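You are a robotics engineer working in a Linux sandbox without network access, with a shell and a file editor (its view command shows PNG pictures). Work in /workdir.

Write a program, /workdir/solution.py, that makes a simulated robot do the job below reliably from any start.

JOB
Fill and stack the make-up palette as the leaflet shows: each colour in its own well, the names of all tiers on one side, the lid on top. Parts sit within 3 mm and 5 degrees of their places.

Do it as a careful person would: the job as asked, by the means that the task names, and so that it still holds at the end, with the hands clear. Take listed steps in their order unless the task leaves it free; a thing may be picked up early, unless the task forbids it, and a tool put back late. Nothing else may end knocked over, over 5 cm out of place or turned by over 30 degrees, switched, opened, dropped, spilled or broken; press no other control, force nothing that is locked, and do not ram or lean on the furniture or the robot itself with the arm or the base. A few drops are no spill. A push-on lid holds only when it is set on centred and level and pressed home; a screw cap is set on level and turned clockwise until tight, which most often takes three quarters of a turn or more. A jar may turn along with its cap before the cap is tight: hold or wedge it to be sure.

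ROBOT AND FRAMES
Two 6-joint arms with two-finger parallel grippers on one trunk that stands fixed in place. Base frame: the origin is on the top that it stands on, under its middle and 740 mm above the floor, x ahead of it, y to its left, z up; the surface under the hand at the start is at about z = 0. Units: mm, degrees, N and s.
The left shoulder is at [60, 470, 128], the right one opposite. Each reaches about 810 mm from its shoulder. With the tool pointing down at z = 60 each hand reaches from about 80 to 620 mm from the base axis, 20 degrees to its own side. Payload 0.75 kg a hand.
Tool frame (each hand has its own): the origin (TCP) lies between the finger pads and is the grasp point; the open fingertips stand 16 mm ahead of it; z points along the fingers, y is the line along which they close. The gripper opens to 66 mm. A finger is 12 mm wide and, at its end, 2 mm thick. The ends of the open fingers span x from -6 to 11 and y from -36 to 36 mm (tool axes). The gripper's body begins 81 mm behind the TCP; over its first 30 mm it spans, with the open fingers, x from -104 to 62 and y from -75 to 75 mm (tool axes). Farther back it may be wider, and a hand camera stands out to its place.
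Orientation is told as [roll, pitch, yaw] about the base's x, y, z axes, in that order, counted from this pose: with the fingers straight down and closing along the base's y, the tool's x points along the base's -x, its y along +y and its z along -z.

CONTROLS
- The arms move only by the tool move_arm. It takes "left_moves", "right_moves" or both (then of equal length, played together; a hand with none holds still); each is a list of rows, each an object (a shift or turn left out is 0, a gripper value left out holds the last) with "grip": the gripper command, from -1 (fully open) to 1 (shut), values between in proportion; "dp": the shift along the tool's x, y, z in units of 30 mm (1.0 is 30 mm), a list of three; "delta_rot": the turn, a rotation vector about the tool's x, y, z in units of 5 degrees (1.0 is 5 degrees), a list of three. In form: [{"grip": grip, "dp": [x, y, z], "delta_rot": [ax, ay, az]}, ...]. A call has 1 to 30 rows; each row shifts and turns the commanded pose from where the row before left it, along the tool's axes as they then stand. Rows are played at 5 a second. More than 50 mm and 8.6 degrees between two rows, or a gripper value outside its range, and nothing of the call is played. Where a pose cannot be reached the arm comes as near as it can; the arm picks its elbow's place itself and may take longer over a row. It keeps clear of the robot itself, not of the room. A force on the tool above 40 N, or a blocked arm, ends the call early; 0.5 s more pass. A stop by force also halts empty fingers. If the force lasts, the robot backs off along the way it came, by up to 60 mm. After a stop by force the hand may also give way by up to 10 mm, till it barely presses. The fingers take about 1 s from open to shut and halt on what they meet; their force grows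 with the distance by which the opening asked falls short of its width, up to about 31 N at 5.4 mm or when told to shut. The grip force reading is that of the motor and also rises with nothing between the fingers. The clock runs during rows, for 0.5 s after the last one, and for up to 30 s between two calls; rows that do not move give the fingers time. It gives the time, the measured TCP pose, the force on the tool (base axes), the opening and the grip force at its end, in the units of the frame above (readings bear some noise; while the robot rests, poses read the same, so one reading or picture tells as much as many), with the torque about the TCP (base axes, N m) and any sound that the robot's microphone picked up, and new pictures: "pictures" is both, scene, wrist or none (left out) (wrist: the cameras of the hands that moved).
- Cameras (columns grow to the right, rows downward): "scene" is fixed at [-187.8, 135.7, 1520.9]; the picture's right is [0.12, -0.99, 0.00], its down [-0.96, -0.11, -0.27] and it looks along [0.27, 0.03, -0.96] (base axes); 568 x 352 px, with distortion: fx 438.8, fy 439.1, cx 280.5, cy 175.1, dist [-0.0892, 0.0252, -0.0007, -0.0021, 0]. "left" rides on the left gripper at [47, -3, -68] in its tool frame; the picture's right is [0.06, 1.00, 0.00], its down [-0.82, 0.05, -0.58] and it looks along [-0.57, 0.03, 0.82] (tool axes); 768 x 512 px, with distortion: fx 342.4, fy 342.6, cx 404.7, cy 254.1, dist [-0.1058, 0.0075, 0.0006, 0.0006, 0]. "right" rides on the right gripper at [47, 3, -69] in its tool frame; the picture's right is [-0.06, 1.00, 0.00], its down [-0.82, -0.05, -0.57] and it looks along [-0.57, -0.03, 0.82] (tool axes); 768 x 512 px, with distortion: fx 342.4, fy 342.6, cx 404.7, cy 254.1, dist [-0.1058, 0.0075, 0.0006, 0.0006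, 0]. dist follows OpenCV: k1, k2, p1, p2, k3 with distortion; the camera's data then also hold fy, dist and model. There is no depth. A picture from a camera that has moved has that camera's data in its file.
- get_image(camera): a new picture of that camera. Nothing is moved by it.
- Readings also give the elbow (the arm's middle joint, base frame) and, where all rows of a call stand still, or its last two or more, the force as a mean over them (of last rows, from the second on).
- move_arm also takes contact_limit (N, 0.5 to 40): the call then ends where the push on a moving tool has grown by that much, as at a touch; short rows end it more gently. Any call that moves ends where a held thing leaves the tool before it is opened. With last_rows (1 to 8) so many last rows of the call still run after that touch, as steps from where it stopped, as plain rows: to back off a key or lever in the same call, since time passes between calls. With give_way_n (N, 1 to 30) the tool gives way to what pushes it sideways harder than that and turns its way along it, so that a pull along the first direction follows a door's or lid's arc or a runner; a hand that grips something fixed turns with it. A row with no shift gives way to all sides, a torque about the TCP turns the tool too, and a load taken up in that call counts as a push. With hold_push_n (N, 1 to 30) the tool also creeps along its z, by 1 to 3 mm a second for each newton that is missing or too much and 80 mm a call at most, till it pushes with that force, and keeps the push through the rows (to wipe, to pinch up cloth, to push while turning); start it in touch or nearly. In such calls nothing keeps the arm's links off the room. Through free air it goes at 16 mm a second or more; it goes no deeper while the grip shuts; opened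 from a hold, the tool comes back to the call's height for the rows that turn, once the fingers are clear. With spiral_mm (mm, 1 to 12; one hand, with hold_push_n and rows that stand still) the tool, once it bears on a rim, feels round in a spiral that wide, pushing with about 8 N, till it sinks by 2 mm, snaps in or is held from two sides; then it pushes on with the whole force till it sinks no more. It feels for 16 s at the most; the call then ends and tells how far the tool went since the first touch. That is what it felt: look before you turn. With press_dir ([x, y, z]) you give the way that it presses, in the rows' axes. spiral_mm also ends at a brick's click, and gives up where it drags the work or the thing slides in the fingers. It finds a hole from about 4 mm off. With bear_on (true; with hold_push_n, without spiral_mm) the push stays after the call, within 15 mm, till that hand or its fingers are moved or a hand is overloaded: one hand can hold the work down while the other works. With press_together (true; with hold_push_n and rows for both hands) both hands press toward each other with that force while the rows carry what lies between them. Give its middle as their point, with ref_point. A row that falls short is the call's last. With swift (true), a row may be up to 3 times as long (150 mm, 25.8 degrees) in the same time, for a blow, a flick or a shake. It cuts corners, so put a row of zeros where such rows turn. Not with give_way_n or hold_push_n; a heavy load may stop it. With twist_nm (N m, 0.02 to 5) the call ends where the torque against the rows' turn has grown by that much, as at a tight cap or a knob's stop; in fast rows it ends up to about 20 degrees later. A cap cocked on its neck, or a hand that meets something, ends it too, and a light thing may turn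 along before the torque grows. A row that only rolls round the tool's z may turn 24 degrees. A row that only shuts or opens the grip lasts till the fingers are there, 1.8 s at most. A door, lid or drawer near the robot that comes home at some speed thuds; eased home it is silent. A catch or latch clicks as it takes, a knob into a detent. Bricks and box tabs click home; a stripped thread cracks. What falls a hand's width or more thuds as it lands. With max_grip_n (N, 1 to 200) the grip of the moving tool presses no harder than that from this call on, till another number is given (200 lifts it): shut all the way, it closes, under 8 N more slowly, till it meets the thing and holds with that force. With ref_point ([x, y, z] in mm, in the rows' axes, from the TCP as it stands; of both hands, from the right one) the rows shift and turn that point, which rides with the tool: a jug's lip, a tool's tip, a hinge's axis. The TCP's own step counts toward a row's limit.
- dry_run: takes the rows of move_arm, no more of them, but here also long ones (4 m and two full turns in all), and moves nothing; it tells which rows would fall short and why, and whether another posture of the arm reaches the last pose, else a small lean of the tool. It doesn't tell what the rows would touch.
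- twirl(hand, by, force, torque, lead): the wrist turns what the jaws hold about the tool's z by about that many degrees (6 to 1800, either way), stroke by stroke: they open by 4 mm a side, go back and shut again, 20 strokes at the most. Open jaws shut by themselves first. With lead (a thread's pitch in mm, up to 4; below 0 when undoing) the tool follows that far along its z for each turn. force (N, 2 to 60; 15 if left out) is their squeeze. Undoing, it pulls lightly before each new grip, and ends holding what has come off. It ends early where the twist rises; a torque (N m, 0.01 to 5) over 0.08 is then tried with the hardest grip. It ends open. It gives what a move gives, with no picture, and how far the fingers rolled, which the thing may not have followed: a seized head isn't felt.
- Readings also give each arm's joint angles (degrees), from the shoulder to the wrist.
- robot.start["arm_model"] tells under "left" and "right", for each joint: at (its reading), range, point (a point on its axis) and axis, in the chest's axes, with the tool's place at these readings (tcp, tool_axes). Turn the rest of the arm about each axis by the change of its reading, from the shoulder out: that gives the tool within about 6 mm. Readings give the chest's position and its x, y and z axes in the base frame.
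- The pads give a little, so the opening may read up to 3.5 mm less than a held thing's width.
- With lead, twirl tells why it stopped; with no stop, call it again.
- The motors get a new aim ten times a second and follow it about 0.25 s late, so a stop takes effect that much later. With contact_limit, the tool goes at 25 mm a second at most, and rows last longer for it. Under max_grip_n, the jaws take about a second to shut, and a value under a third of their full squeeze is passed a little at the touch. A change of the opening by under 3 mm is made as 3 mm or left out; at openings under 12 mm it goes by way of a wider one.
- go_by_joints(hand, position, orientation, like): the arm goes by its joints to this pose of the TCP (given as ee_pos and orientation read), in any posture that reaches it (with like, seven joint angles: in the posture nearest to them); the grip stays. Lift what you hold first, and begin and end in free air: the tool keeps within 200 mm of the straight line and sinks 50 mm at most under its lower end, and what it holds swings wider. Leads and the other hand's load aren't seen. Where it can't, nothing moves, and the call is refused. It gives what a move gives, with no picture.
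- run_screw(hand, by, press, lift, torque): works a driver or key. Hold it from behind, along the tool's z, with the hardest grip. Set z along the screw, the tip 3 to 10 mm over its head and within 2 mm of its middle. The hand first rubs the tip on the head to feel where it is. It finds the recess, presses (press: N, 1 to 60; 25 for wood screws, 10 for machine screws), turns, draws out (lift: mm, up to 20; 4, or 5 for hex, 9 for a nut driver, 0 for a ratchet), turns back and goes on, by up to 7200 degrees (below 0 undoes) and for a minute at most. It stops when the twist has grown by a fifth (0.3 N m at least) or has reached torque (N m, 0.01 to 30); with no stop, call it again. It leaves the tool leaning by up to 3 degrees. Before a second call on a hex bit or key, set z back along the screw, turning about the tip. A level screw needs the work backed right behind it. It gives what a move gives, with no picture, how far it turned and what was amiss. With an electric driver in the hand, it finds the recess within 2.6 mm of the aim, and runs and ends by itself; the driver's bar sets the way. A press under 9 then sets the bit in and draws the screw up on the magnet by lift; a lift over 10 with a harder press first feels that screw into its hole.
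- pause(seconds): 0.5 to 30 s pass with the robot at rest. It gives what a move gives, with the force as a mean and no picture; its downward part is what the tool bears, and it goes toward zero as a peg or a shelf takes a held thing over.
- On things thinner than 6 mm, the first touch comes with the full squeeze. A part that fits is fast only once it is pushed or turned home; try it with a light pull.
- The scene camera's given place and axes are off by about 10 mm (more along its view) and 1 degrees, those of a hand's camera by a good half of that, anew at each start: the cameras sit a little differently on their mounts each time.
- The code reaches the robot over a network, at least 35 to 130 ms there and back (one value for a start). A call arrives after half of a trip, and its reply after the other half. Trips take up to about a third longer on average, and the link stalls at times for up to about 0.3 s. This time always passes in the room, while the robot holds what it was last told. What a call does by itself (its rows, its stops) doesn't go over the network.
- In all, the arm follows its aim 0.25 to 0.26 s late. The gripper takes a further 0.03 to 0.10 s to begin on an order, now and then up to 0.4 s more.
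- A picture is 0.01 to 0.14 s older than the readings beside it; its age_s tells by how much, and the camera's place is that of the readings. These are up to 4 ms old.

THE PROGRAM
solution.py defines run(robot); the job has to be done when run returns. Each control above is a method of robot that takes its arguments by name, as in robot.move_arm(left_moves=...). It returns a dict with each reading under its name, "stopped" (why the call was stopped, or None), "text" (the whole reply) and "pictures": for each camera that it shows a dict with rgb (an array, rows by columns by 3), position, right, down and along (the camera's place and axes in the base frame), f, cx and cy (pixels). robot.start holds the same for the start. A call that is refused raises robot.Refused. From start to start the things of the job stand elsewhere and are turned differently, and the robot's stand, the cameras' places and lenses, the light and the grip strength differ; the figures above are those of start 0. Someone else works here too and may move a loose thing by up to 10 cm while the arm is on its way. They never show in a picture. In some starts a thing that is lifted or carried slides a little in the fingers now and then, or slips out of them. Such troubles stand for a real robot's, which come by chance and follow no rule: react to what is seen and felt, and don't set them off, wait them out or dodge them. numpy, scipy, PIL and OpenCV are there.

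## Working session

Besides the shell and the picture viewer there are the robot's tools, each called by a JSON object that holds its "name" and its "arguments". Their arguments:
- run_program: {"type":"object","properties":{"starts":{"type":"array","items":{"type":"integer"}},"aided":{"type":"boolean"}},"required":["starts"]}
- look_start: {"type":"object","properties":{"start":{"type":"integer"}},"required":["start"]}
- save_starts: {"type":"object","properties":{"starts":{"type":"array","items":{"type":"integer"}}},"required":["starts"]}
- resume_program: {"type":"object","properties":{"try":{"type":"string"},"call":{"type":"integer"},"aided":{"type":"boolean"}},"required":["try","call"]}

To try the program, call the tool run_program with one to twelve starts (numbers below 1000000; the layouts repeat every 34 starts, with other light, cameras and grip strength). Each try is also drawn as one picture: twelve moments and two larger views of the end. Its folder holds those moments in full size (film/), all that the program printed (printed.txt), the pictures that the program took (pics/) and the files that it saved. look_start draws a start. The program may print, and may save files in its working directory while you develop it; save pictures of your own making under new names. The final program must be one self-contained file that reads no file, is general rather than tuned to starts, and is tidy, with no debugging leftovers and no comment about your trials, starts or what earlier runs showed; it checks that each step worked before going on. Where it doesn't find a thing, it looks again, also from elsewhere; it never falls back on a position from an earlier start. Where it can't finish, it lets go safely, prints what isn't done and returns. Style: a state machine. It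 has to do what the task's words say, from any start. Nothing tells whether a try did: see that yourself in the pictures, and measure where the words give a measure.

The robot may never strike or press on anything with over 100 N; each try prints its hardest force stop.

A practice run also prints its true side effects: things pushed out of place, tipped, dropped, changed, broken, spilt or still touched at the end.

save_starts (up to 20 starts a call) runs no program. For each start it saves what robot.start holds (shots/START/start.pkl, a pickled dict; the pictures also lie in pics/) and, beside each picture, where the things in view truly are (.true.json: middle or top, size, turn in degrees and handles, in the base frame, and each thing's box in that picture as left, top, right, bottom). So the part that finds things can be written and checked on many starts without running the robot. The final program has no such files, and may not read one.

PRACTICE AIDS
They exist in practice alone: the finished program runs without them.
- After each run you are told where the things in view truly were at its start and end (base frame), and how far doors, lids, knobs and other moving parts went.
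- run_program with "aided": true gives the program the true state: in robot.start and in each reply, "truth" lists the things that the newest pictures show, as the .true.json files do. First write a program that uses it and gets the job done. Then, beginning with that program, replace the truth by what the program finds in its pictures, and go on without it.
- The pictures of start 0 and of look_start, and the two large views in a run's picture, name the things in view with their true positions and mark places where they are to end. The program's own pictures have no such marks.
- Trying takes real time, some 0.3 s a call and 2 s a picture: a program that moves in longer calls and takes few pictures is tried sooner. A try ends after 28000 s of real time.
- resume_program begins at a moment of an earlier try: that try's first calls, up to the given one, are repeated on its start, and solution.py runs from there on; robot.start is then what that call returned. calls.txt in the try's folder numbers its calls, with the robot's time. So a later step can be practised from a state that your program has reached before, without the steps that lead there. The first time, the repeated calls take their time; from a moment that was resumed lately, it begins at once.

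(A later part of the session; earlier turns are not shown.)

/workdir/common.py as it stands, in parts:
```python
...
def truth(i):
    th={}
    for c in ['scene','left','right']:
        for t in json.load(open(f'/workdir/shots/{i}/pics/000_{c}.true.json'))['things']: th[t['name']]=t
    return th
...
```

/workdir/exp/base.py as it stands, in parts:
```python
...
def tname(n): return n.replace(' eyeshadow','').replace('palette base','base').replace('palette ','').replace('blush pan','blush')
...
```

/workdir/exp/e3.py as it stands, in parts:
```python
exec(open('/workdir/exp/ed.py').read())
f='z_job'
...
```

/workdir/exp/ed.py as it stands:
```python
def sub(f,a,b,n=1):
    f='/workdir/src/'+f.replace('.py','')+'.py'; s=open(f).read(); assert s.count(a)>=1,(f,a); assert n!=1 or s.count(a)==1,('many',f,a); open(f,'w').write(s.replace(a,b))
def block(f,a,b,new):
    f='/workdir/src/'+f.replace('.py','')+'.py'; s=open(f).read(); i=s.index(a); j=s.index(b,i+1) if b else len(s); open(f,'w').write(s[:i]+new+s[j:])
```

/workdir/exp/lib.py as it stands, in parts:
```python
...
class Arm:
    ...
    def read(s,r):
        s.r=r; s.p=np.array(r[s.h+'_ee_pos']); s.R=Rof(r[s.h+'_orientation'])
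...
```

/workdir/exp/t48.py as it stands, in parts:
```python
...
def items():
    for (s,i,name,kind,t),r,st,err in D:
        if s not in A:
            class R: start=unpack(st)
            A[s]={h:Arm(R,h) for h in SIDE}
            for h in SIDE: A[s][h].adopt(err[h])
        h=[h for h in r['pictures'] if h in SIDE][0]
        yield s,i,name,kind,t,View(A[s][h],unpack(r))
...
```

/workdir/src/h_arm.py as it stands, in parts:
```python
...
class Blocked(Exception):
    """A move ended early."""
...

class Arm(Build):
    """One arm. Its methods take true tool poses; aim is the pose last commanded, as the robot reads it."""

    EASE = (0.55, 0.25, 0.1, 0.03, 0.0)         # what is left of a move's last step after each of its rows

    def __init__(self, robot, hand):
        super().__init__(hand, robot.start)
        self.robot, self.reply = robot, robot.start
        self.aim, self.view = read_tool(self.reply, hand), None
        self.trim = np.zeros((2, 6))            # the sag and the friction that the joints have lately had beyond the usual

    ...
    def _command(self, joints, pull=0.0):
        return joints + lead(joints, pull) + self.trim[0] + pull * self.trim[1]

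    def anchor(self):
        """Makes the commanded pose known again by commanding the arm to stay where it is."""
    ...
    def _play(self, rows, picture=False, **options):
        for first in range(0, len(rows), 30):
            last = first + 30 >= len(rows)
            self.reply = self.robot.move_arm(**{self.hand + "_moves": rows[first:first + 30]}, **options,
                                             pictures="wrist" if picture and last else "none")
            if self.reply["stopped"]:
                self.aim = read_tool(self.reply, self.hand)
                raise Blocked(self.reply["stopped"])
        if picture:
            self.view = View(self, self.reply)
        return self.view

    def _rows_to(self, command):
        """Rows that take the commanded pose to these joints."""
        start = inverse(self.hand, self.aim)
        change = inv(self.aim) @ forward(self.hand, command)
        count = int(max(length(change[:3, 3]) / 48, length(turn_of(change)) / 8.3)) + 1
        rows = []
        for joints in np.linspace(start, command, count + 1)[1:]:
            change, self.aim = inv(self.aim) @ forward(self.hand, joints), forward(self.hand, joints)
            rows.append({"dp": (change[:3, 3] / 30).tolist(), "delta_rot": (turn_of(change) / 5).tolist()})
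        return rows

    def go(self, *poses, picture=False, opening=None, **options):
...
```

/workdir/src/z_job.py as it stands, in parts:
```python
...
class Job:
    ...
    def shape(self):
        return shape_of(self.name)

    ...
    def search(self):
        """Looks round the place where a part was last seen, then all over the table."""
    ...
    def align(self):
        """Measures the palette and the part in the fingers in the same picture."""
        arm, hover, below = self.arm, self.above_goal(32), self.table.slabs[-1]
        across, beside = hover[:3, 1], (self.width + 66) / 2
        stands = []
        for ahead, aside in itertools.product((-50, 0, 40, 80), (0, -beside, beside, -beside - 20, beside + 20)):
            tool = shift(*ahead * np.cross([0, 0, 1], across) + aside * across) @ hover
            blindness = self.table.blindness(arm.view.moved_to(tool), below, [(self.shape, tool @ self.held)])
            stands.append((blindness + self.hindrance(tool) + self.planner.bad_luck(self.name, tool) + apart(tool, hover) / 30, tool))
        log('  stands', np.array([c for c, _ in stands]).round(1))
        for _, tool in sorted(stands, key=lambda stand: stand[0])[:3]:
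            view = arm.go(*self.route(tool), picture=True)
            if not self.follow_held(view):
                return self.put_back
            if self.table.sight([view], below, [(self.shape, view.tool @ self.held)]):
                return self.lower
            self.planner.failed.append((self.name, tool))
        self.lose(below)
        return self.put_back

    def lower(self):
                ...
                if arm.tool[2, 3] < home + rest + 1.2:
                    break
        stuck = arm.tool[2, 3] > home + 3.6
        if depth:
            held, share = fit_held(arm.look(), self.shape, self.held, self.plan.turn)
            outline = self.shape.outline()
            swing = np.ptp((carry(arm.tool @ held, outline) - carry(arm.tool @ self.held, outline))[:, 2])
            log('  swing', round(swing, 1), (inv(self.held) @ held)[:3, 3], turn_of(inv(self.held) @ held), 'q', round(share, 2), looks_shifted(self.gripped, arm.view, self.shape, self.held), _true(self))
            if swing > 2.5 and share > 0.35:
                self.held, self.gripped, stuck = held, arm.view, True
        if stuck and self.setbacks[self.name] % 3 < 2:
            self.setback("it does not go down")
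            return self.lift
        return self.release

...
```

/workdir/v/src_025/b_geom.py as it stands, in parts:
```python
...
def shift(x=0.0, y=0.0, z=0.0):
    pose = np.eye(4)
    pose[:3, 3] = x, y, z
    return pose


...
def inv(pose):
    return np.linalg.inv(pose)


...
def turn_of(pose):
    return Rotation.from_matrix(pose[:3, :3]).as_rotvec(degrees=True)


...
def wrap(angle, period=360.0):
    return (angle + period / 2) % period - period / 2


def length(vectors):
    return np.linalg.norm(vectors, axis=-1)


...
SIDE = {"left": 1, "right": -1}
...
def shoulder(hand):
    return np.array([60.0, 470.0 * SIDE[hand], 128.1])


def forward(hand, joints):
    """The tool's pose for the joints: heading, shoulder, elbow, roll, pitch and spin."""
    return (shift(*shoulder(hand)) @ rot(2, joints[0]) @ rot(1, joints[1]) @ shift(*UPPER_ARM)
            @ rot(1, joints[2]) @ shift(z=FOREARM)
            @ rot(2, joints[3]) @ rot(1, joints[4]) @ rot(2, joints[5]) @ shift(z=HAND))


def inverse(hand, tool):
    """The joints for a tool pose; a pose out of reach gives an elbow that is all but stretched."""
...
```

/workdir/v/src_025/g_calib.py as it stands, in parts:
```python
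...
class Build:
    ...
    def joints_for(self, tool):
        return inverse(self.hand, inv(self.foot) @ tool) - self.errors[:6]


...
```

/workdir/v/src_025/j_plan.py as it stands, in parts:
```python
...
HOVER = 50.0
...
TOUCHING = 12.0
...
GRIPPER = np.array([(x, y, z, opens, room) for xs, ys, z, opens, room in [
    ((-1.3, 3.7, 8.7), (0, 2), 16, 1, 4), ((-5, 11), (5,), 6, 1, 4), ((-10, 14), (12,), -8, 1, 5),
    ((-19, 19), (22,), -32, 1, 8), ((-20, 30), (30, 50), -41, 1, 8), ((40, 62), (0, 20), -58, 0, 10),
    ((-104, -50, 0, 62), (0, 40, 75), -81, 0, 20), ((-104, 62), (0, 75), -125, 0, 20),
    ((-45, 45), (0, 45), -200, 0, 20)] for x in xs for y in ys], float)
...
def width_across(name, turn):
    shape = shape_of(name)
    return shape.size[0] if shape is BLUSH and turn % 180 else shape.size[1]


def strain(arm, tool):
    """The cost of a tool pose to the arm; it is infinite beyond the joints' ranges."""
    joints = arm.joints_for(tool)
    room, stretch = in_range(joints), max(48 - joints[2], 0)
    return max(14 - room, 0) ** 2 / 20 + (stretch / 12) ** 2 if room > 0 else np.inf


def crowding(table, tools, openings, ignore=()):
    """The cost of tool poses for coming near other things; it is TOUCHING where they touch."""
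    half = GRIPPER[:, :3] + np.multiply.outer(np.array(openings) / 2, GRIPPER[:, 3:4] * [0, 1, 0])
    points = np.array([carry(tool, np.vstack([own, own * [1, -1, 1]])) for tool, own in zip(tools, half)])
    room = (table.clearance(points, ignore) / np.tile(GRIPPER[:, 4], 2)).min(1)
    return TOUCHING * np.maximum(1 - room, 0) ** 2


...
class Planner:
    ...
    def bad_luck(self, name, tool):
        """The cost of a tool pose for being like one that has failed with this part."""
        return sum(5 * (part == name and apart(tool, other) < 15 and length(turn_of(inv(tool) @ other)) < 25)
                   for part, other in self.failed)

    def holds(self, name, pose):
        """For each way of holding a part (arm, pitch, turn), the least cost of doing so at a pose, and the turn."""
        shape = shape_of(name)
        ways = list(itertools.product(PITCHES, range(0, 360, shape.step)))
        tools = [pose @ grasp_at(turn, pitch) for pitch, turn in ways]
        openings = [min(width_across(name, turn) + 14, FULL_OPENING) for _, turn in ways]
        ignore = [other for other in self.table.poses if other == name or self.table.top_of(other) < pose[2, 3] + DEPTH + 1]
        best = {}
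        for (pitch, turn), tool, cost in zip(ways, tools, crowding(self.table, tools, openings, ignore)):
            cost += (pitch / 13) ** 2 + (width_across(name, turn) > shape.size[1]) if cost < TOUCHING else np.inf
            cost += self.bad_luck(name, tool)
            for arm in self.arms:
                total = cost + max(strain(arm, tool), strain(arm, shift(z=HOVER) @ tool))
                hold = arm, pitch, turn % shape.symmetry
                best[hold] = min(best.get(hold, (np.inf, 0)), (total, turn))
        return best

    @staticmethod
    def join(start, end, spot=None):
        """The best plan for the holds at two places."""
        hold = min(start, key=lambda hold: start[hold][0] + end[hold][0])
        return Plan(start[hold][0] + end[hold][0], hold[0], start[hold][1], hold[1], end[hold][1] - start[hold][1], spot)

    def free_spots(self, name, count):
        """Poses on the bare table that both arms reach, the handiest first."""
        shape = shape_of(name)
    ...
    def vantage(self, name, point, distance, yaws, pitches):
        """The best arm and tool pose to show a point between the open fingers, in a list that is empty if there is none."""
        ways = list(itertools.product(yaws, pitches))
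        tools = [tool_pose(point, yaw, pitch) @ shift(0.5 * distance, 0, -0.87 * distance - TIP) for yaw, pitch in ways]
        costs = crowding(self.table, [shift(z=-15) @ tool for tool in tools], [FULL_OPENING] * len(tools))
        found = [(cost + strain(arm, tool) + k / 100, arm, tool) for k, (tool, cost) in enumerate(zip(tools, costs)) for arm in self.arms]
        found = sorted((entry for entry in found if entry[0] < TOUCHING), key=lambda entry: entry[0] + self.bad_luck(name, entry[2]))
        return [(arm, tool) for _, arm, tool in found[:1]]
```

```bash
cd /workdir; cat > exp/zfit3.py <<'E'
exec(open('/workdir/exp/zfit.py').read().split('def res(')[0])
Q=P[~pole]; h=H[~pole]; I=I[~pole]
half=GRIPPER[:,:3]+33*GRIPPER[:,3:4]*[0,1,0]
knots=np.array([0,40,70,100,130,170,230.])
def res(x,K,base):
    S=np.vstack([base,x[8:].reshape(K,3)]); S=np.vstack([S,S*[1,-1,1]])
    W=np.einsum('nij,kj->nki',Q[:,:3,:3],S)+Q[:,None,:3,3]
    return (length(W[...,:2])-np.interp(W[...,2],knots,x[:7])).min(1)+x[7]*(h==-85)
rng=np.random.default_rng(0)
for label,base,S0 in (('as is',half,np.zeros((0,3))),('+2',half,np.array([[0,95,-60],[70,0,-100.]])),('fingers+4',half[GRIPPER[:,3]==1],np.array([[0,95,-60],[62,20,-70.],[-104,20,-90],[62,20,-130]]))):
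    best=None;K=len(S0)
    for it in range(30):
        x=np.r_[np.array([105,110,110,85,70,60,50])+rng.normal(0,8,7),4,(S0+rng.normal(0,12,(K,3))).ravel()]; x0=x.copy()
        s=least_squares(lambda x:np.r_[res(x,K,base),(x-x0)/40],x,loss='soft_l1',f_scale=3,max_nfev=60)
        if best is None or s.cost<best.cost: best=s
    r=res(best.x,K,base); print(label,round(best.cost),best.x[:8].round(0),best.x[8:].reshape(K,3).round(0).tolist(),np.percentile(r,[0,5,25,50,75,95,100]))
    print('   worst',[(int(h[k]),I[k].tolist(),round(r[k])) for k in np.argsort(-r)[:5]])
E
timeout 580 python3 exp/zfit3.py
```

```text
as is 5367 [119.  64. 119.   1.  19.  29.  -4.   6.] [] [-69.55 -28.12  -8.5   -0.22   6.91  17.28  28.28]
   worst [(-85, [18, -35, 60], 28), (-30, [18, -35, -60], 28), (-30, [18, -35, 60], 28), (-30, [70, 20, 120], 22), (-30, [70, 20, -120], 22)]
+2 4397 [118.  52. 117. -20.  55. -17.  16.   5.] [[-1.0, 137.0, -76.0], [73.0, -5.0, -117.0]] [-63.96 -26.31  -5.98  -0.02   4.89  17.64  24.1 ]
   worst [(-30, [70, 0, 120], 24), (-85, [70, 0, 120], 23), (-30, [70, 0, 60], 21), (-30, [70, 0, -60], 21), (-85, [70, 0, -30], 20)]
fingers+4 2022 [107. 111.  90.  74.  90. -39.  61.   4.] [[-28.0, 75.0, -78.0], [52.0, 37.0, -45.0], [-188.0, 13.0, -106.0], [82.0, 27.0, -154.0]] [-13.23  -8.82  -3.4   -0.31   3.43  13.28  30.18]
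   worst [(-85, [70, 0, 150], 30), (-30, [70, 0, 150], 26), (-30, [70, 0, -150], 21), (-30, [70, 35, -30], 20), (-30, [70, 35, 30], 20)]
```

```bash
cd /workdir; cat > exp/e4.py <<'E'
exec(open('/workdir/exp/ed.py').read())
f='h_arm'
sub(f,'''                raise Blocked(self.reply["stopped"])
''','''                raise Blocked(self.reply["stopped"])
            if "out of reach" in self.reply["text"]:
                self.aim = forward(self.hand, self._command(self.joints))
                self.anchor()
                raise Blocked("the arm fell short")
''')
sub(f,'''            rows.append({"dp": (change[:3, 3] / 30).tolist(), "delta_rot": (turn_of(change) / 5).tolist()})
        return rows
''','''            rows.append(row_for(change))
        return rows

    def clears(self, tool):
        """Whether the robot lets the hand take this pose, which it may not near the arm's own foot."""
        out = tool[:2, 3] - shoulder(self.hand)[:2]
        if length(out) > 245:
            return True
        joints = self.joints_for(shift(*-4 * out / length(out)) @ tool)
        key = tuple(joints.round())
        if key not in self.cleared:
            poses = [forward(self.hand, step) for step in np.linspace(inverse(self.hand, self.aim), joints, 7)]
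            rows = [row_for(inv(before) @ after) for before, after in zip(poses, poses[1:])]
            short = re.search(r"fall short: row ([\\d, ]+)", self.robot.dry_run(**{self.hand + "_moves": rows})["text"])
            self.cleared[key] = not short or str(len(rows)) not in short[1]
        return self.cleared[key]
''')
sub(f,'''class Arm(Build):''','''def row_for(change):
    return {"dp": (change[:3, 3] / 30).tolist(), "delta_rot": (turn_of(change) / 5).tolist()}


class Arm(Build):''')
sub(f,'''        self.trim = np''','''        self.cleared = {}
        self.trim = np''')
f='j_plan'
block(f,'        best = {}\n        for (pitch','    @staticmethod','''        options = []
        for (pitch, turn), tool, cost in zip(ways, tools, crowding(self.table, tools, openings, ignore)):
            cost += (pitch / 13) ** 2 + (width_across(name, turn) > shape.size[1]) if cost < TOUCHING else np.inf
            cost += self.bad_luck(name, tool)
            for arm in self.arms:
                options.append((cost + max(strain(arm, tool), strain(arm, shift(z=HOVER) @ tool)), arm, pitch, turn, tool))
        best = {}
        for cost, arm, pitch, turn, tool in sorted(options, key=lambda option: option[0]):
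            hold = arm, pitch, turn % shape.symmetry
            if cost < best.setdefault(hold, (np.inf, turn))[0] and arm.clears(tool):
                best[hold] = cost, turn
        return best

''')
sub(f,"        return [(arm, tool) for _, arm, tool in found[:1]]","        return list(itertools.islice(((arm, tool) for _, arm, tool in found if arm.clears(tool)), 1))")
f='z_job'
sub(f,"        for _, tool in sorted(stands, key=lambda stand: stand[0])[:3]:\n","        tools = (tool for cost, tool in sorted(stands, key=lambda stand: stand[0]) if cost < np.inf and arm.clears(tool))\n        for tool in itertools.islice(tools, 3):\n")
sub(f,"swing > 2.5","swing > 2.0")
E
python3 exp/e4.py; cat src/a_head.py; cat exp/plansim.py; cat > exp/t1.py <<'E'
exec(open('/workdir/exp/base.py').read())
for s in range(34):
    T={tname(n):t for n,t in truth(s).items()}; o=[]
    for n,t in T.items():
        for h in SIDE:
            d=np.array(t['centre'][:2])-shoulder(h)[:2]
            if length(d)<(200 if 'tier' in n or 'lid' in n or 'applic' in n or 'base' in n else 140) and t['centre'][2]<15: o.append(f"{n} {length(d):.0f} spin {wrap(t['yaw']-np.degrees(np.arctan2(d[1],d[0])))%180:.0f}")
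    if o: print(s,len(T),o)
E
timeout 100 python3 exp/t1.py
```

```text
"""Fill and stack the make-up palette with two arms and their wrist cameras.

Lengths are in mm and angles in degrees. A pose is a 4x4 matrix. A part's own frame has its
origin in the middle of its underside, z up and x along its length; a tier's name is on its -y side.
"""
import itertools
from collections import Counter
from contextlib import suppress
from copy import copy
from dataclasses import dataclass
from functools import lru_cache

import cv2
import numpy as np
from scipy.spatial.transform import Rotation

from base import *
class R: start=load(0)
arms=[Arm(R,h) for h in SIDE]
def sim(f,flip):
    tb=Table.__new__(Table); tb.__dict__.update(pickle.load(open(f,'rb'))); pl=Planner(arms,tb); out=[]
    tb.poses['base']=tb.poses['base']@rot(2,180*flip)
    tb.seated=['base']; t0=time.time()
    for n in list(PALETTE)[1:]:
        if shape_of(n) in SLABS:
            for o in list(PALETTE)[list(PALETTE).index(n)+1:]:
                p=pl.to_safety(o)
                if p: out.append(f'<{o} safety before {n} {p.cost:.0f} {p.spot[:2,3]}>'); tb.poses[o]=p.spot@rot(2,p.end_turn)
        for k in range(3):
            p=pl.to_seat(n)
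            if p.spot is None: break
            tb.poses[n]=p.spot@rot(2,p.end_turn); out.append(f'[{n} relay {p.pitch} {p.cost:.0f}]')
        if p.cost>5: out.append(f'{n} {p.arm.hand[0]}{p.pitch} {p.cost:.0f};')
        tb.poses[n]=tb.seat(n); tb.seated.append(n)
    b=tb.poses['base']; print(f.split('table')[-1][:-4],b[:2,3].round(),round(yaw_of(b)),'t',round(time.time()-t0),*out)
for f in sys.argv[1:]: sim(f,0)
1 16 ['pink tier 167 spin 117']
8 16 ['pink tier 193 spin 96']
9 16 ['pink tier 170 spin 116']
12 16 ['pink tier 185 spin 110']
17 16 ['cream pan 124 spin 17']
21 16 ['pink tier 178 spin 115']
22 16 ['pink tier 179 spin 103']
23 16 ['pink tier 200 spin 60']
```

```bash
cd /workdir; sed -i 's/^import itertools$/import itertools\nimport re/' src/a_head.py; echo "Arm.clears=lambda s,t: True" >> exp/base.py; ./mk.sh; cp -r src v/src_028; rm -rf runs/00* runs/01[0-4]* runs/01[6-9]* runs/020* runs/021* 2>/dev/null; cd exp; timeout 300 python3 plansim.py ../v/table_024_start21.pkl | cut -c1-250
```

```text
_024_start21 [257.  78.] 93 t 3
```

{"name": "run_program", "arguments": {"starts": [1,9,5,6,7,10], "aided": true}}

```text
start 1: the program ran to its end; ended at 943 s after 409 calls; force stops 0; side effects: none; picture: runs/028_start1/film.png
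truly, at the start (base frame, mm): palette base middle [296.0, 161.0, 11.0], turned -83.0 degrees; pink blush pan middle [417.0, 119.0, 5.0], turned 175.0 degrees; beige blush pan middle [402.0, 188.0, 5.0], turned 179.0 degrees; orange blush pan middle [451.0, 439.0, 5.0], turned 85.0 degrees; pink palette tier middle [208.0, 392.0, 11.0], turned -91.0 degrees; cream eyeshadow pan middle [389.0, -51.0, 6.0], turned -141.0 degrees; yellow eyeshadow pan middle [333.0, -10.0, 6.0], turned -15.0 degrees; orange eyeshadow pan middle [210.0, 226.0, 6.0], turned -129.0 degrees; red eyeshadow pan middle [139.0, 187.0, 6.0], turned 32.0 degrees; brown eyeshadow pan middle [414.0, 359.0, 6.0], turned 112.0 degrees; teal palette tier middle [323.0, 382.0, 11.0], turned -79.0 degrees; silver eyeshadow pan middle [604.0, -143.0, 6.0], turned 176.0 degrees; green eyeshadow pan middle [270.0, -23.0, 6.0], turned 60.0 degrees; blue eyeshadow pan middle [271.0, -219.0, 6.0], turned -34.0 degrees; purple eyeshadow pan middle [138.0, 319.0, 6.0], turned 14.0 degrees; black eyeshadow pan middle [355.0, -140.0, 6.0], turned -48.0 degrees
truly, at the end (base frame, mm): palette base middle [296.0, 161.0, 11.0], turned -83.0 degrees; pink palette tier middle [297.0, 161.0, 27.0], turned -83.0 degrees; teal palette tier middle [297.0, 160.0, 43.0], turned -83.0 degrees; white palette tier middle [297.0, 160.0, 59.0], turned -84.0 degrees; eyeshadow applicator middle [536.0, -134.0, 5.0], turned -51.0 degrees; eyeshadow applicator middle [290.0, -124.0, 5.0], turned 68.0 degrees; palette lid middle [171.0, -221.0, 8.0], turned 81.0 degrees; face tissues box middle [650.0, -430.0, 60.0], turned -81.0 degrees
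calls 409 real 766
pot False
first applicator: it cannot be gripped where it is thought to be
CHOOSE first applicator [call 408]
FINISH first applicator [call 408]
Not in place: first applicator, second applicator, lid

start 9: the program ran to its end; ended at 979 s after 376 calls; force stops 0; side effects: none; picture: runs/028_start9/film.png
truly, at the start (base frame, mm): palette base middle [299.0, 73.0, 11.0], turned -108.0 degrees; pink blush pan middle [576.0, 356.0, 5.0], turned 92.0 degrees; beige blush pan middle [454.0, 369.0, 5.0], turned -15.0 degrees; orange blush pan middle [249.0, 239.0, 5.0], turned -78.0 degrees; pink palette tier middle [207.0, 384.0, 11.0], turned -94.0 degrees; cream eyeshadow pan middle [77.0, 326.0, 6.0], turned 12.0 degrees; yellow eyeshadow pan middle [425.0, 26.0, 6.0], turned 125.0 degrees; orange eyeshadow pan middle [208.0, 111.0, 6.0], turned -27.0 degrees; red eyeshadow pan middle [154.0, 210.0, 6.0], turned 130.0 degrees; brown eyeshadow pan middle [364.0, -133.0, 6.0], turned 131.0 degrees; teal palette tier middle [308.0, 383.0, 11.0], turned -83.0 degrees; silver eyeshadow pan middle [439.0, -241.0, 6.0], turned 159.0 degrees; green eyeshadow pan middle [386.0, 322.0, 6.0], turned -167.0 degrees; blue eyeshadow pan middle [129.0, -154.0, 6.0], turned -86.0 degrees; purple eyeshadow pan middle [465.0, 113.0, 6.0], turned 75.0 degrees; black eyeshadow pan middle [445.0, -116.0, 6.0], turned 61.0 degrees
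truly, at the end (base frame, mm): palette base middle [297.0, 74.0, 11.0], turned -107.0 degrees; pink palette tier middle [297.0, 75.0, 27.0], turned -107.0 degrees; teal palette tier middle [297.0, 75.0, 43.0], turned -107.0 degrees; white palette tier middle [297.0, 75.0, 59.0], turned -107.0 degrees; eyeshadow applicator middle [310.0, 120.0, 69.0], turned 73.0 degrees; eyeshadow applicator middle [283.0, 30.0, 69.0], turned -107.0 degrees; palette lid middle [298.0, 75.0, 72.0], turned -107.0 degrees; face tissues box middle [650.0, -480.0, 60.0], turned -81.0 degrees; pen pot middle [650.0, 680.0, 50.0], turned -99.0 degrees
calls 376 real 809
 F [1.4, 1.7, 7.5]
RELEASE lid [call 372]
CHECK lid [call 374]
  check [ 0.92  1.19 -0.05] tilt 0.5 high 0.8 q 0.87 TRUE?
CHOOSE lid [call 375]
FINISH lid [call 375]
The palette is filled and closed.

start 5: the program ran to its end; ended at 1086 s after 426 calls; force stops 0; side effects: none; picture: runs/028_start5/film.png
truly, at the start (base frame, mm): palette base middle [311.0, -62.0, 11.0], turned -94.0 degrees; pink blush pan middle [497.0, -159.0, 5.0], turned 126.0 degrees; beige blush pan middle [439.0, -86.0, 5.0], turned -49.0 degrees; orange blush pan middle [526.0, 78.0, 5.0], turned 88.0 degrees; pink palette tier middle [237.0, 309.0, 11.0], turned 14.0 degrees; cream eyeshadow pan middle [335.0, 98.0, 6.0], turned 98.0 degrees; yellow eyeshadow pan middle [584.0, -361.0, 6.0], turned -49.0 degrees; orange eyeshadow pan middle [206.0, 114.0, 6.0], turned 78.0 degrees; red eyeshadow pan middle [358.0, -209.0, 6.0], turned 63.0 degrees; brown eyeshadow pan middle [504.0, 162.0, 6.0], turned 20.0 degrees; teal palette tier middle [398.0, 271.0, 11.0], turned 82.0 degrees; silver eyeshadow pan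 middle [246.0, -214.0, 6.0], turned 66.0 degrees; green eyeshadow pan middle [613.0, 200.0, 6.0], turned -24.0 degrees; blue eyeshadow pan middle [400.0, 89.0, 6.0], turned -90.0 degrees; purple eyeshadow pan middle [428.0, 8.0, 6.0], turned -88.0 degrees; black eyeshadow pan middle [122.0, -20.0, 6.0], turned 120.0 degrees
truly, at the end (base frame, mm): palette base middle [311.0, -62.0, 11.0], turned -94.0 degrees; pink palette tier middle [311.0, -63.0, 27.0], turned -94.0 degrees; teal palette tier middle [311.0, -62.0, 43.0], turned -94.0 degrees; silver eyeshadow pan middle [317.0, 11.0, 54.0], turned -96.0 degrees; green eyeshadow pan middle [314.0, -26.0, 54.0], turned -95.0 degrees; blue eyeshadow pan middle [312.0, -62.0, 54.0], turned 177.0 degrees; black eyeshadow pan middle [306.0, -135.0, 54.0], turned 49.0 degrees; white palette tier middle [312.0, -62.0, 59.0], turned -94.0 degrees; eyeshadow applicator middle [309.0, -109.0, 69.0], turned -94.0 degrees; palette lid middle [312.0, -62.0, 72.0], turned 86.0 degrees; pen pot middle [700.0, 530.0, 50.0], turned -99.0 degrees; face tissues box middle [700.0, -630.0, 60.0], turned -81.0 degrees
calls 426 real 865
 F [0.6, 1.1, 3.3]
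RELEASE lid [call 422]
CHECK lid [call 424]
  check [-0.27  0.69  0.16] tilt 0.4 high 0.9 q 0.87 TRUE?
CHOOSE lid [call 425]
FINISH lid [call 425]
The palette is filled and closed.

start 6: the program ran to its end; ended at 964 s after 380 calls; force stops 0; side effects: none; picture: runs/028_start6/film.png
truly, at the start (base frame, mm): palette base middle [197.0, -57.0, 11.0], turned -132.0 degrees; pink blush pan middle [347.0, -42.0, 5.0], turned 74.0 degrees; beige blush pan middle [483.0, 2.0, 5.0], turned -1.0 degrees; orange blush pan middle [367.0, -131.0, 5.0], turned 98.0 degrees; pink palette tier middle [178.0, 222.0, 11.0], turned 119.0 degrees; cream eyeshadow pan middle [465.0, 284.0, 6.0], turned 64.0 degrees; yellow eyeshadow pan middle [280.0, -231.0, 6.0], turned -57.0 degrees; orange eyeshadow pan middle [344.0, 378.0, 6.0], turned 42.0 degrees; red eyeshadow pan middle [498.0, -182.0, 6.0], turned -80.0 degrees; brown eyeshadow pan middle [409.0, 68.0, 6.0], turned 42.0 degrees; teal palette tier middle [376.0, 195.0, 11.0], turned -175.0 degrees; silver eyeshadow pan middle [406.0, 6.0, 6.0], turned 120.0 degrees; green eyeshadow pan middle [420.0, 124.0, 6.0], turned 136.0 degrees; blue eyeshadow pan middle [348.0, -212.0, 6.0], turned 164.0 degrees; purple eyeshadow pan middle [551.0, 261.0, 6.0], turned -45.0 degrees; black eyeshadow pan middle [354.0, 122.0, 6.0], turned 133.0 degrees
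truly, at the end (base frame, mm): palette base middle [197.0, -57.0, 11.0], turned -132.0 degrees; pink palette tier middle [197.0, -58.0, 27.0], turned -132.0 degrees; teal palette tier middle [197.0, -58.0, 43.0], turned -132.0 degrees; silver eyeshadow pan middle [246.0, -4.0, 54.0], turned -103.0 degrees; green eyeshadow pan middle [222.0, -31.0, 54.0], turned -44.0 degrees; blue eyeshadow pan middle [197.0, -58.0, 54.0], turned 112.0 degrees; purple eyeshadow pan middle [173.0, -85.0, 54.0], turned -108.0 degrees; black eyeshadow pan middle [148.0, -113.0, 54.0], turned 118.0 degrees; white palette tier middle [197.0, -58.0, 59.0], turned -132.0 degrees; eyeshadow applicator middle [228.0, -23.0, 69.0], turned -133.0 degrees; eyeshadow applicator middle [165.0, -93.0, 69.0], turned 47.0 degrees; palette lid middle [197.0, -58.0, 72.0], turned -132.0 degrees; face tissues box middle [700.0, -580.0, 60.0], turned -81.0 degrees; pen pot middle [700.0, 580.0, 50.0], turned -99.0 degrees
calls 380 real 786
 F [0.1, 0.8, 5.3]
RELEASE lid [call 375]
CHECK lid [call 377]
  check [ 0.37 -0.36  0.54] tilt 0.4 high 1.1 q 0.86 TRUE?
CHOOSE lid [call 378]
FINISH lid [call 378]
The palette is filled and closed.

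start 7: the program ran to its end; ended at 1126 s after 439 calls; force stops 0; side effects: none; picture: runs/028_start7/film.png
truly, at the start (base frame, mm): palette base middle [320.0, -37.0, 11.0], turned -92.0 degrees; pink blush pan middle [347.0, 105.0, 5.0], turned -81.0 degrees; beige blush pan middle [498.0, -85.0, 5.0], turned 141.0 degrees; orange blush pan middle [447.0, 135.0, 5.0], turned 162.0 degrees; pink palette tier middle [255.0, 187.0, 11.0], turned 97.0 degrees; cream eyeshadow pan middle [530.0, 249.0, 6.0], turned 66.0 degrees; yellow eyeshadow pan middle [301.0, -193.0, 6.0], turned 101.0 degrees; orange eyeshadow pan middle [115.0, 156.0, 6.0], turned 155.0 degrees; red eyeshadow pan middle [455.0, -187.0, 6.0], turned 111.0 degrees; brown eyeshadow pan middle [230.0, -66.0, 6.0], turned 34.0 degrees; teal palette tier middle [345.0, 258.0, 11.0], turned -90.0 degrees; silver eyeshadow pan middle [350.0, -445.0, 6.0], turned 48.0 degrees; green eyeshadow pan middle [172.0, 62.0, 6.0], turned -86.0 degrees; blue eyeshadow pan middle [391.0, -12.0, 6.0], turned -130.0 degrees; purple eyeshadow pan middle [440.0, 46.0, 6.0], turned -151.0 degrees; black eyeshadow pan middle [415.0, -338.0, 6.0], turned 46.0 degrees
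truly, at the end (base frame, mm): palette base middle [320.0, -36.0, 11.0], turned -92.0 degrees; pink palette tier middle [321.0, -36.0, 27.0], turned -92.0 degrees; teal palette tier middle [321.0, -36.0, 43.0], turned -92.0 degrees; white palette tier middle [321.0, -36.0, 59.0], turned -92.0 degrees; eyeshadow applicator middle [323.0, 11.0, 69.0], turned 88.0 degrees; eyeshadow applicator middle [320.0, -83.0, 69.0], turned -92.0 degrees; palette lid middle [321.0, -36.0, 72.0], turned -92.0 degrees; pen pot middle [700.0, 530.0, 50.0], turned -99.0 degrees
calls 439 real 976
4.8 F [1.9, 2.7, 9.4]
RELEASE lid [call 435]
CHECK lid [call 437]
  check [0.32 0.8  0.22] tilt 0.5 high 1.1 q 0.86 TRUE?
CHOOSE lid [call 438]
FINISH lid [call 438]
The palette is filled and closed.

start 10: the program ran to its end; ended at 870 s after 379 calls; force stops 0; side effects: none; picture: runs/028_start10/film.png
truly, at the start (base frame, mm): palette base middle [213.0, -37.0, 11.0], turned 6.0 degrees; pink blush pan middle [410.0, -347.0, 5.0], turned -86.0 degrees; beige blush pan middle [476.0, -129.0, 5.0], turned 19.0 degrees; orange blush pan middle [192.0, -134.0, 5.0], turned 43.0 degrees; pink palette tier middle [257.0, 228.0, 11.0], turned -100.0 degrees; cream eyeshadow pan middle [384.0, -450.0, 6.0], turned 148.0 degrees; yellow eyeshadow pan middle [226.0, -198.0, 6.0], turned 39.0 degrees; orange eyeshadow pan middle [565.0, 90.0, 6.0], turned 63.0 degrees; red eyeshadow pan middle [496.0, 16.0, 6.0], turned 157.0 degrees; brown eyeshadow pan middle [326.0, 67.0, 6.0], turned -13.0 degrees; teal palette tier middle [415.0, 178.0, 11.0], turned -108.0 degrees; silver eyeshadow pan middle [177.0, -285.0, 6.0], turned 21.0 degrees; green eyeshadow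 pan middle [353.0, -194.0, 6.0], turned 98.0 degrees; blue eyeshadow pan middle [493.0, -417.0, 6.0], turned -91.0 degrees; purple eyeshadow pan middle [380.0, -49.0, 6.0], turned -164.0 degrees; black eyeshadow pan middle [334.0, -122.0, 6.0], turned 121.0 degrees
truly, at the end (base frame, mm): teal palette tier middle [213.0, -37.0, 43.0], turned 7.0 degrees; silver eyeshadow pan middle [141.0, -46.0, 54.0], turned -9.0 degrees; purple eyeshadow pan middle [249.0, -33.0, 54.0], turned 120.0 degrees; eyeshadow applicator middle [259.0, -32.0, 69.0], turned -174.0 degrees; palette lid middle [212.0, -37.0, 72.0], turned 6.0 degrees; pen pot middle [700.0, 430.0, 50.0], turned -99.0 degrees
calls 379 real 710
F [1.1, 0.8, 10.6]
RELEASE lid [call 375]
CHECK lid [call 377]
  check [ 1.56  0.12 -0.33] tilt 0.7 high 0.9 q 0.86 TRUE?
CHOOSE lid [call 378]
FINISH lid [call 378]
The palette is filled and closed.
```

```bash
cd /workdir; python3 exp/sumry.py 028 | cut -c1-150 | uniq | head -70; grep -n "applicator" runs/028_start1/out.txt | cut -c1-150 | head -12; grep -n "  plan\|  safety" runs/028_start1/out.txt | tail -12 | head -6
```

```text
028_start1 calls 408 relays 2
   LOWER@51 pink blush: it does not go down
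   LOWER@90 orange blush: it does not go down
   INSPECT@264 silver pan: the fingers are not at the right height
   PREPARE@389 first applicator: it cannot be gripped where it is thought to be
   PREPARE@392 first applicator: it cannot be gripped where it is thought to be
   PREPARE@394 first applicator: it cannot be gripped where it is thought to be
   PREPARE@396 first applicator: it cannot be gripped where it is thought to be
   PREPARE@398 first applicator: it cannot be gripped where it is thought to be
   PREPARE@400 first applicator: it cannot be gripped where it is thought to be
   PREPARE@402 first applicator: it cannot be gripped where it is thought to be
   PREPARE@404 first applicator: it cannot be gripped where it is thought to be
   PREPARE@406 first applicator: it cannot be gripped where it is thought to be
   PREPARE@408 first applicator: it cannot be gripped where it is thought to be
   FINISH@408 Not in place: first applicator, second applicator, lid
028_start10 calls 378 relays 0
   ~pink blush@45 held [ 0.08  0.05 -3.57] [ 0.01 -0.41 -0.08] slid 3.7 q 0.81 opening 29.4
   ALIGN@59 beige blush: a move ended early (stopped in row 8 (right hand): the held thing left the tool; the commanded po
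   RECOVER@60 beige blush: the beige blush is not where it was
   LOWER@333 first applicator: it does not go down
   FINISH@378 The palette is filled and closed.
028_start5 calls 425 relays 2
   INSPECT@81 orange blush: the fingers are not at the right height
   LOWER@166 yellow pan: it does not go down
   LOWER@288 green pan: it does not go down
   LOWER@295 green pan: it does not go down
   INSPECT@398 second applicator: the fingers are not at the right height
   FINISH@425 The palette is filled and closed.
028_start6 calls 378 relays 0
   INSPECT@67 beige blush: the fingers are not at the right height
   !second applicator@361 check [0.1  0.77 0.22] tilt 1.0 high 0.9 q 0.71 TRUE [-94.4   0.4   0. ] yaw -1 tilt 0
   FINISH@378 The palette is filled and closed.
028_start7 calls 438 relays 1
   LOWER@146 cream pan: it does not go down
   ~teal tier@239 held [-0.02  0.01 -3.24] [-0.01  0.09 -0.  ] slid 3.4 q 0.66 opening 53.6
   LOWER@269 green pan: it does not go down
   LOWER@275 green pan: it does not go down
   LOWER@301 blue pan: it does not go down
   LOWER@308 blue pan: it does not go down
   LOWER@332 purple pan: it does not go down
   ~white tier@374 held [ 0.01 -0.03 -6.49] [-0.05  0.14 -0.03] slid 6.7 q 0.65 opening 53.6
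   APPROACH@398 second applicator: the second applicator is not where it was
   LOWER@411 second applicator: it does not go down
   FINISH@438 The palette is filled and closed.
028_start9 calls 375 relays 2
   APPROACH@210 silver pan: the silver pan is not where it was
   LOWER@345 second applicator: it does not go down
   FINISH@375 The palette is filled and closed.
at grasp 122 xy [0.59 1.14 2.11] z [-3.38 -0.96  0.12  1.21  4.19]
gripped 122 xy [0.46 1.47 2.46] z [-3.9  -1.06  0.03  1.35  4.31]
down 159 xy [0.52 1.01 1.67] z [-1.   -0.13  0.75  2.23  5.89]
stages [  0 117  24  15   3] slid [3.7  6.1  6.52]
7:  found first applicator [ 541.5  -129.99   -0.76] 130.0
8:  found second applicator [ 295.79 -122.1     0.04] 68.3
448:PREPARE first applicator [call 389]
450:first applicator: it cannot be gripped where it is thought to be
451:CHOOSE first applicator [call 389]
452:SEARCH first applicator [call 389]
453:  found first applicator [ 540.91 -129.59   -0.21] 130.0
454:CHOOSE first applicator [call 391]
455:PREPARE first applicator [call 392]
457:first applicator: it cannot be gripped where it is thought to be
458:CHOOSE first applicator [call 392]
459:SEARCH first applicator [call 392]
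399:  plan right turn 0 135 pitch -20 cost 4.7 spot False
427:  plan left turn 180 0 pitch 0 cost 0.0 spot False
449:  plan left turn 0 0 pitch 0 cost inf spot False
456:  plan left turn 0 0 pitch 0 cost inf spot False
463:  plan left turn 0 0 pitch 0 cost inf spot False
470:  plan left turn 0 0 pitch 0 cost inf spot False
```

View /workdir/runs/028_start1/film.png

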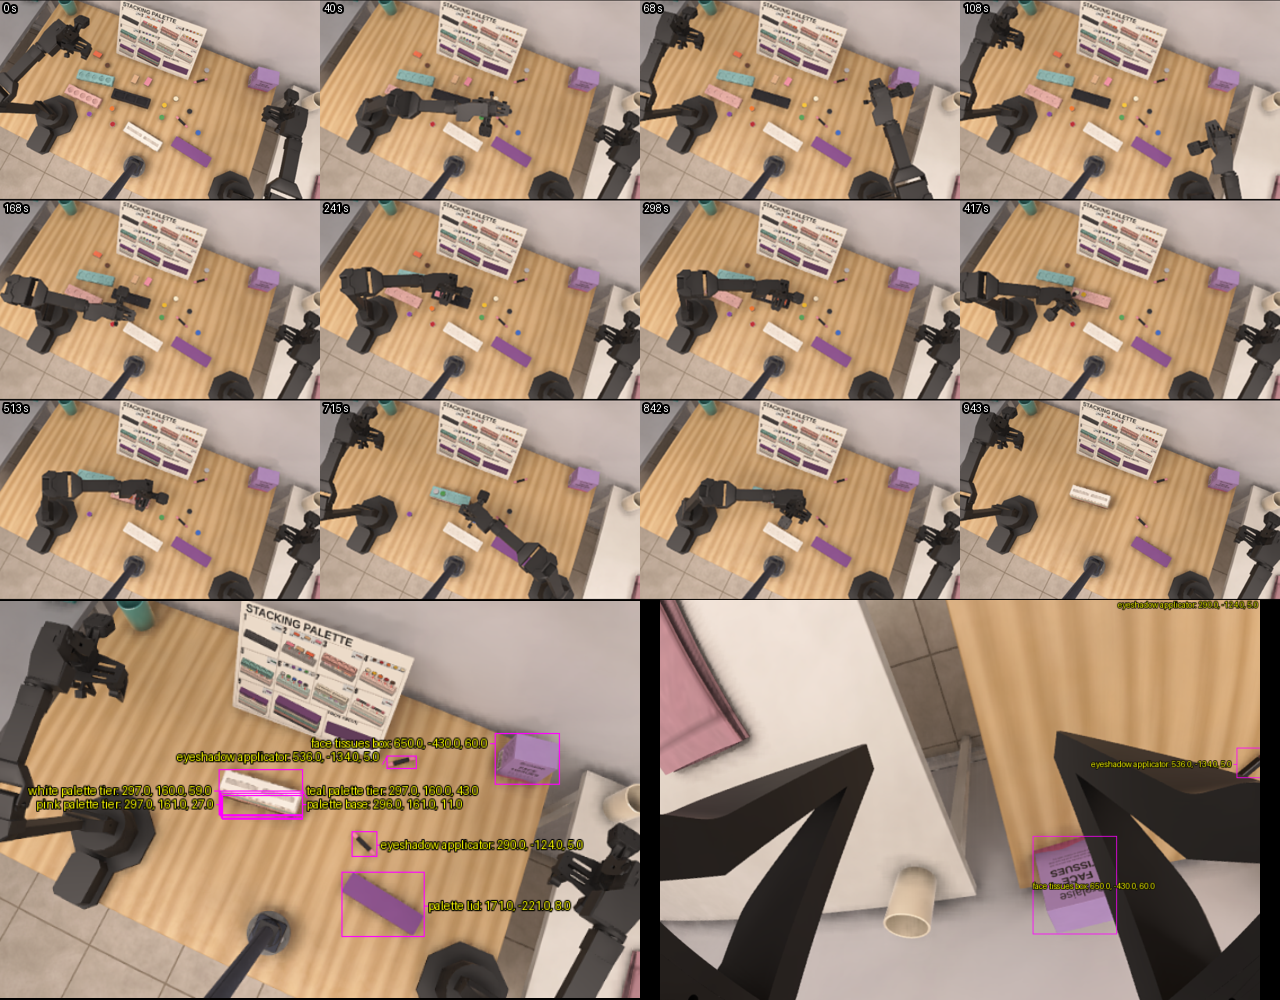

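```bash
cd /workdir; ls; wc -l src/*.py; ls runs | tail -30; ls v | head -80
```

```text
__pycache__
common.py
exp
mk.sh
pics
runs
shots
solution.py
src
start0
truecams.pkl
v
   17 src/a_head.py
  128 src/b_geom.py
   91 src/c_parts.py
  128 src/d_view.py
  191 src/e_edges.py
  151 src/f_find.py
  108 src/g_calib.py
  162 src/h_arm.py
  202 src/i_table.py
  144 src/j_plan.py
  412 src/z_job.py
 1734 total
022_start8
023_start15
023_start16
023_start17
023_start18
023_start19
023_start20
024_start17
024_start21
024_start22
024_start23
024_start24
024_start25
025_start13
025_start17
025_start23
025_start24
025_start3
025_start8
026_start0
026_start1
026_start2
026_start4
027_start1
028_start1
028_start10
028_start5
028_start6
028_start7
028_start9
a.png
app.pkl
apps.pkl
b.png
bias.npy
cal0.pkl
cal1.pkl
cal2.pkl
cal3.pkl
close.pkl
close2.pkl
closeR.pkl
edges.pkl
err10.pkl
err11.pkl
err12.pkl
err13.pkl
err3.pkl
err6.pkl
err7.pkl
err8.pkl
err_016_start13.pkl
err_016_start3.pkl
err_016_start6.pkl
err_016_start8.pkl
err_017_start13.pkl
err_017_start3.pkl
err_017_start6.pkl
err_017_start8.pkl
err_022_start13.pkl
err_022_start14.pkl
err_022_start3.pkl
err_022_start8.pkl
err_023_start15.pkl
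err_023_start16.pkl
err_023_start17.pkl
err_023_start18.pkl
err_023_start19.pkl
err_023_start20.pkl
err_024_start17.pkl
err_024_start21.pkl
err_024_start22.pkl
err_024_start23.pkl
err_024_start24.pkl
err_024_start25.pkl
err_025_start13.pkl
err_026_start1.pkl
fing.pkl
fing.png
foot.png
go_023_start15.pkl
go_023_start16.pkl
go_023_start17.pkl
go_023_start18.pkl
go_023_start19.pkl
go_023_start20.pkl
gripcol.pkl
grips.npy
held_022_start13.pkl
held_022_start14.pkl
held_022_start3.pkl
held_022_start8.pkl
held_023_start15.pkl
held_023_start16.pkl
held_023_start17.pkl
held_023_start18.pkl
held_023_start19.pkl
held_023_start20.pkl
heldcol.pkl
l0.png
l12.png
l18.png
l24.png
l30.png
l6.png
leaf.png
m.png
m2.png
moves.pkl
moves2.pkl
```

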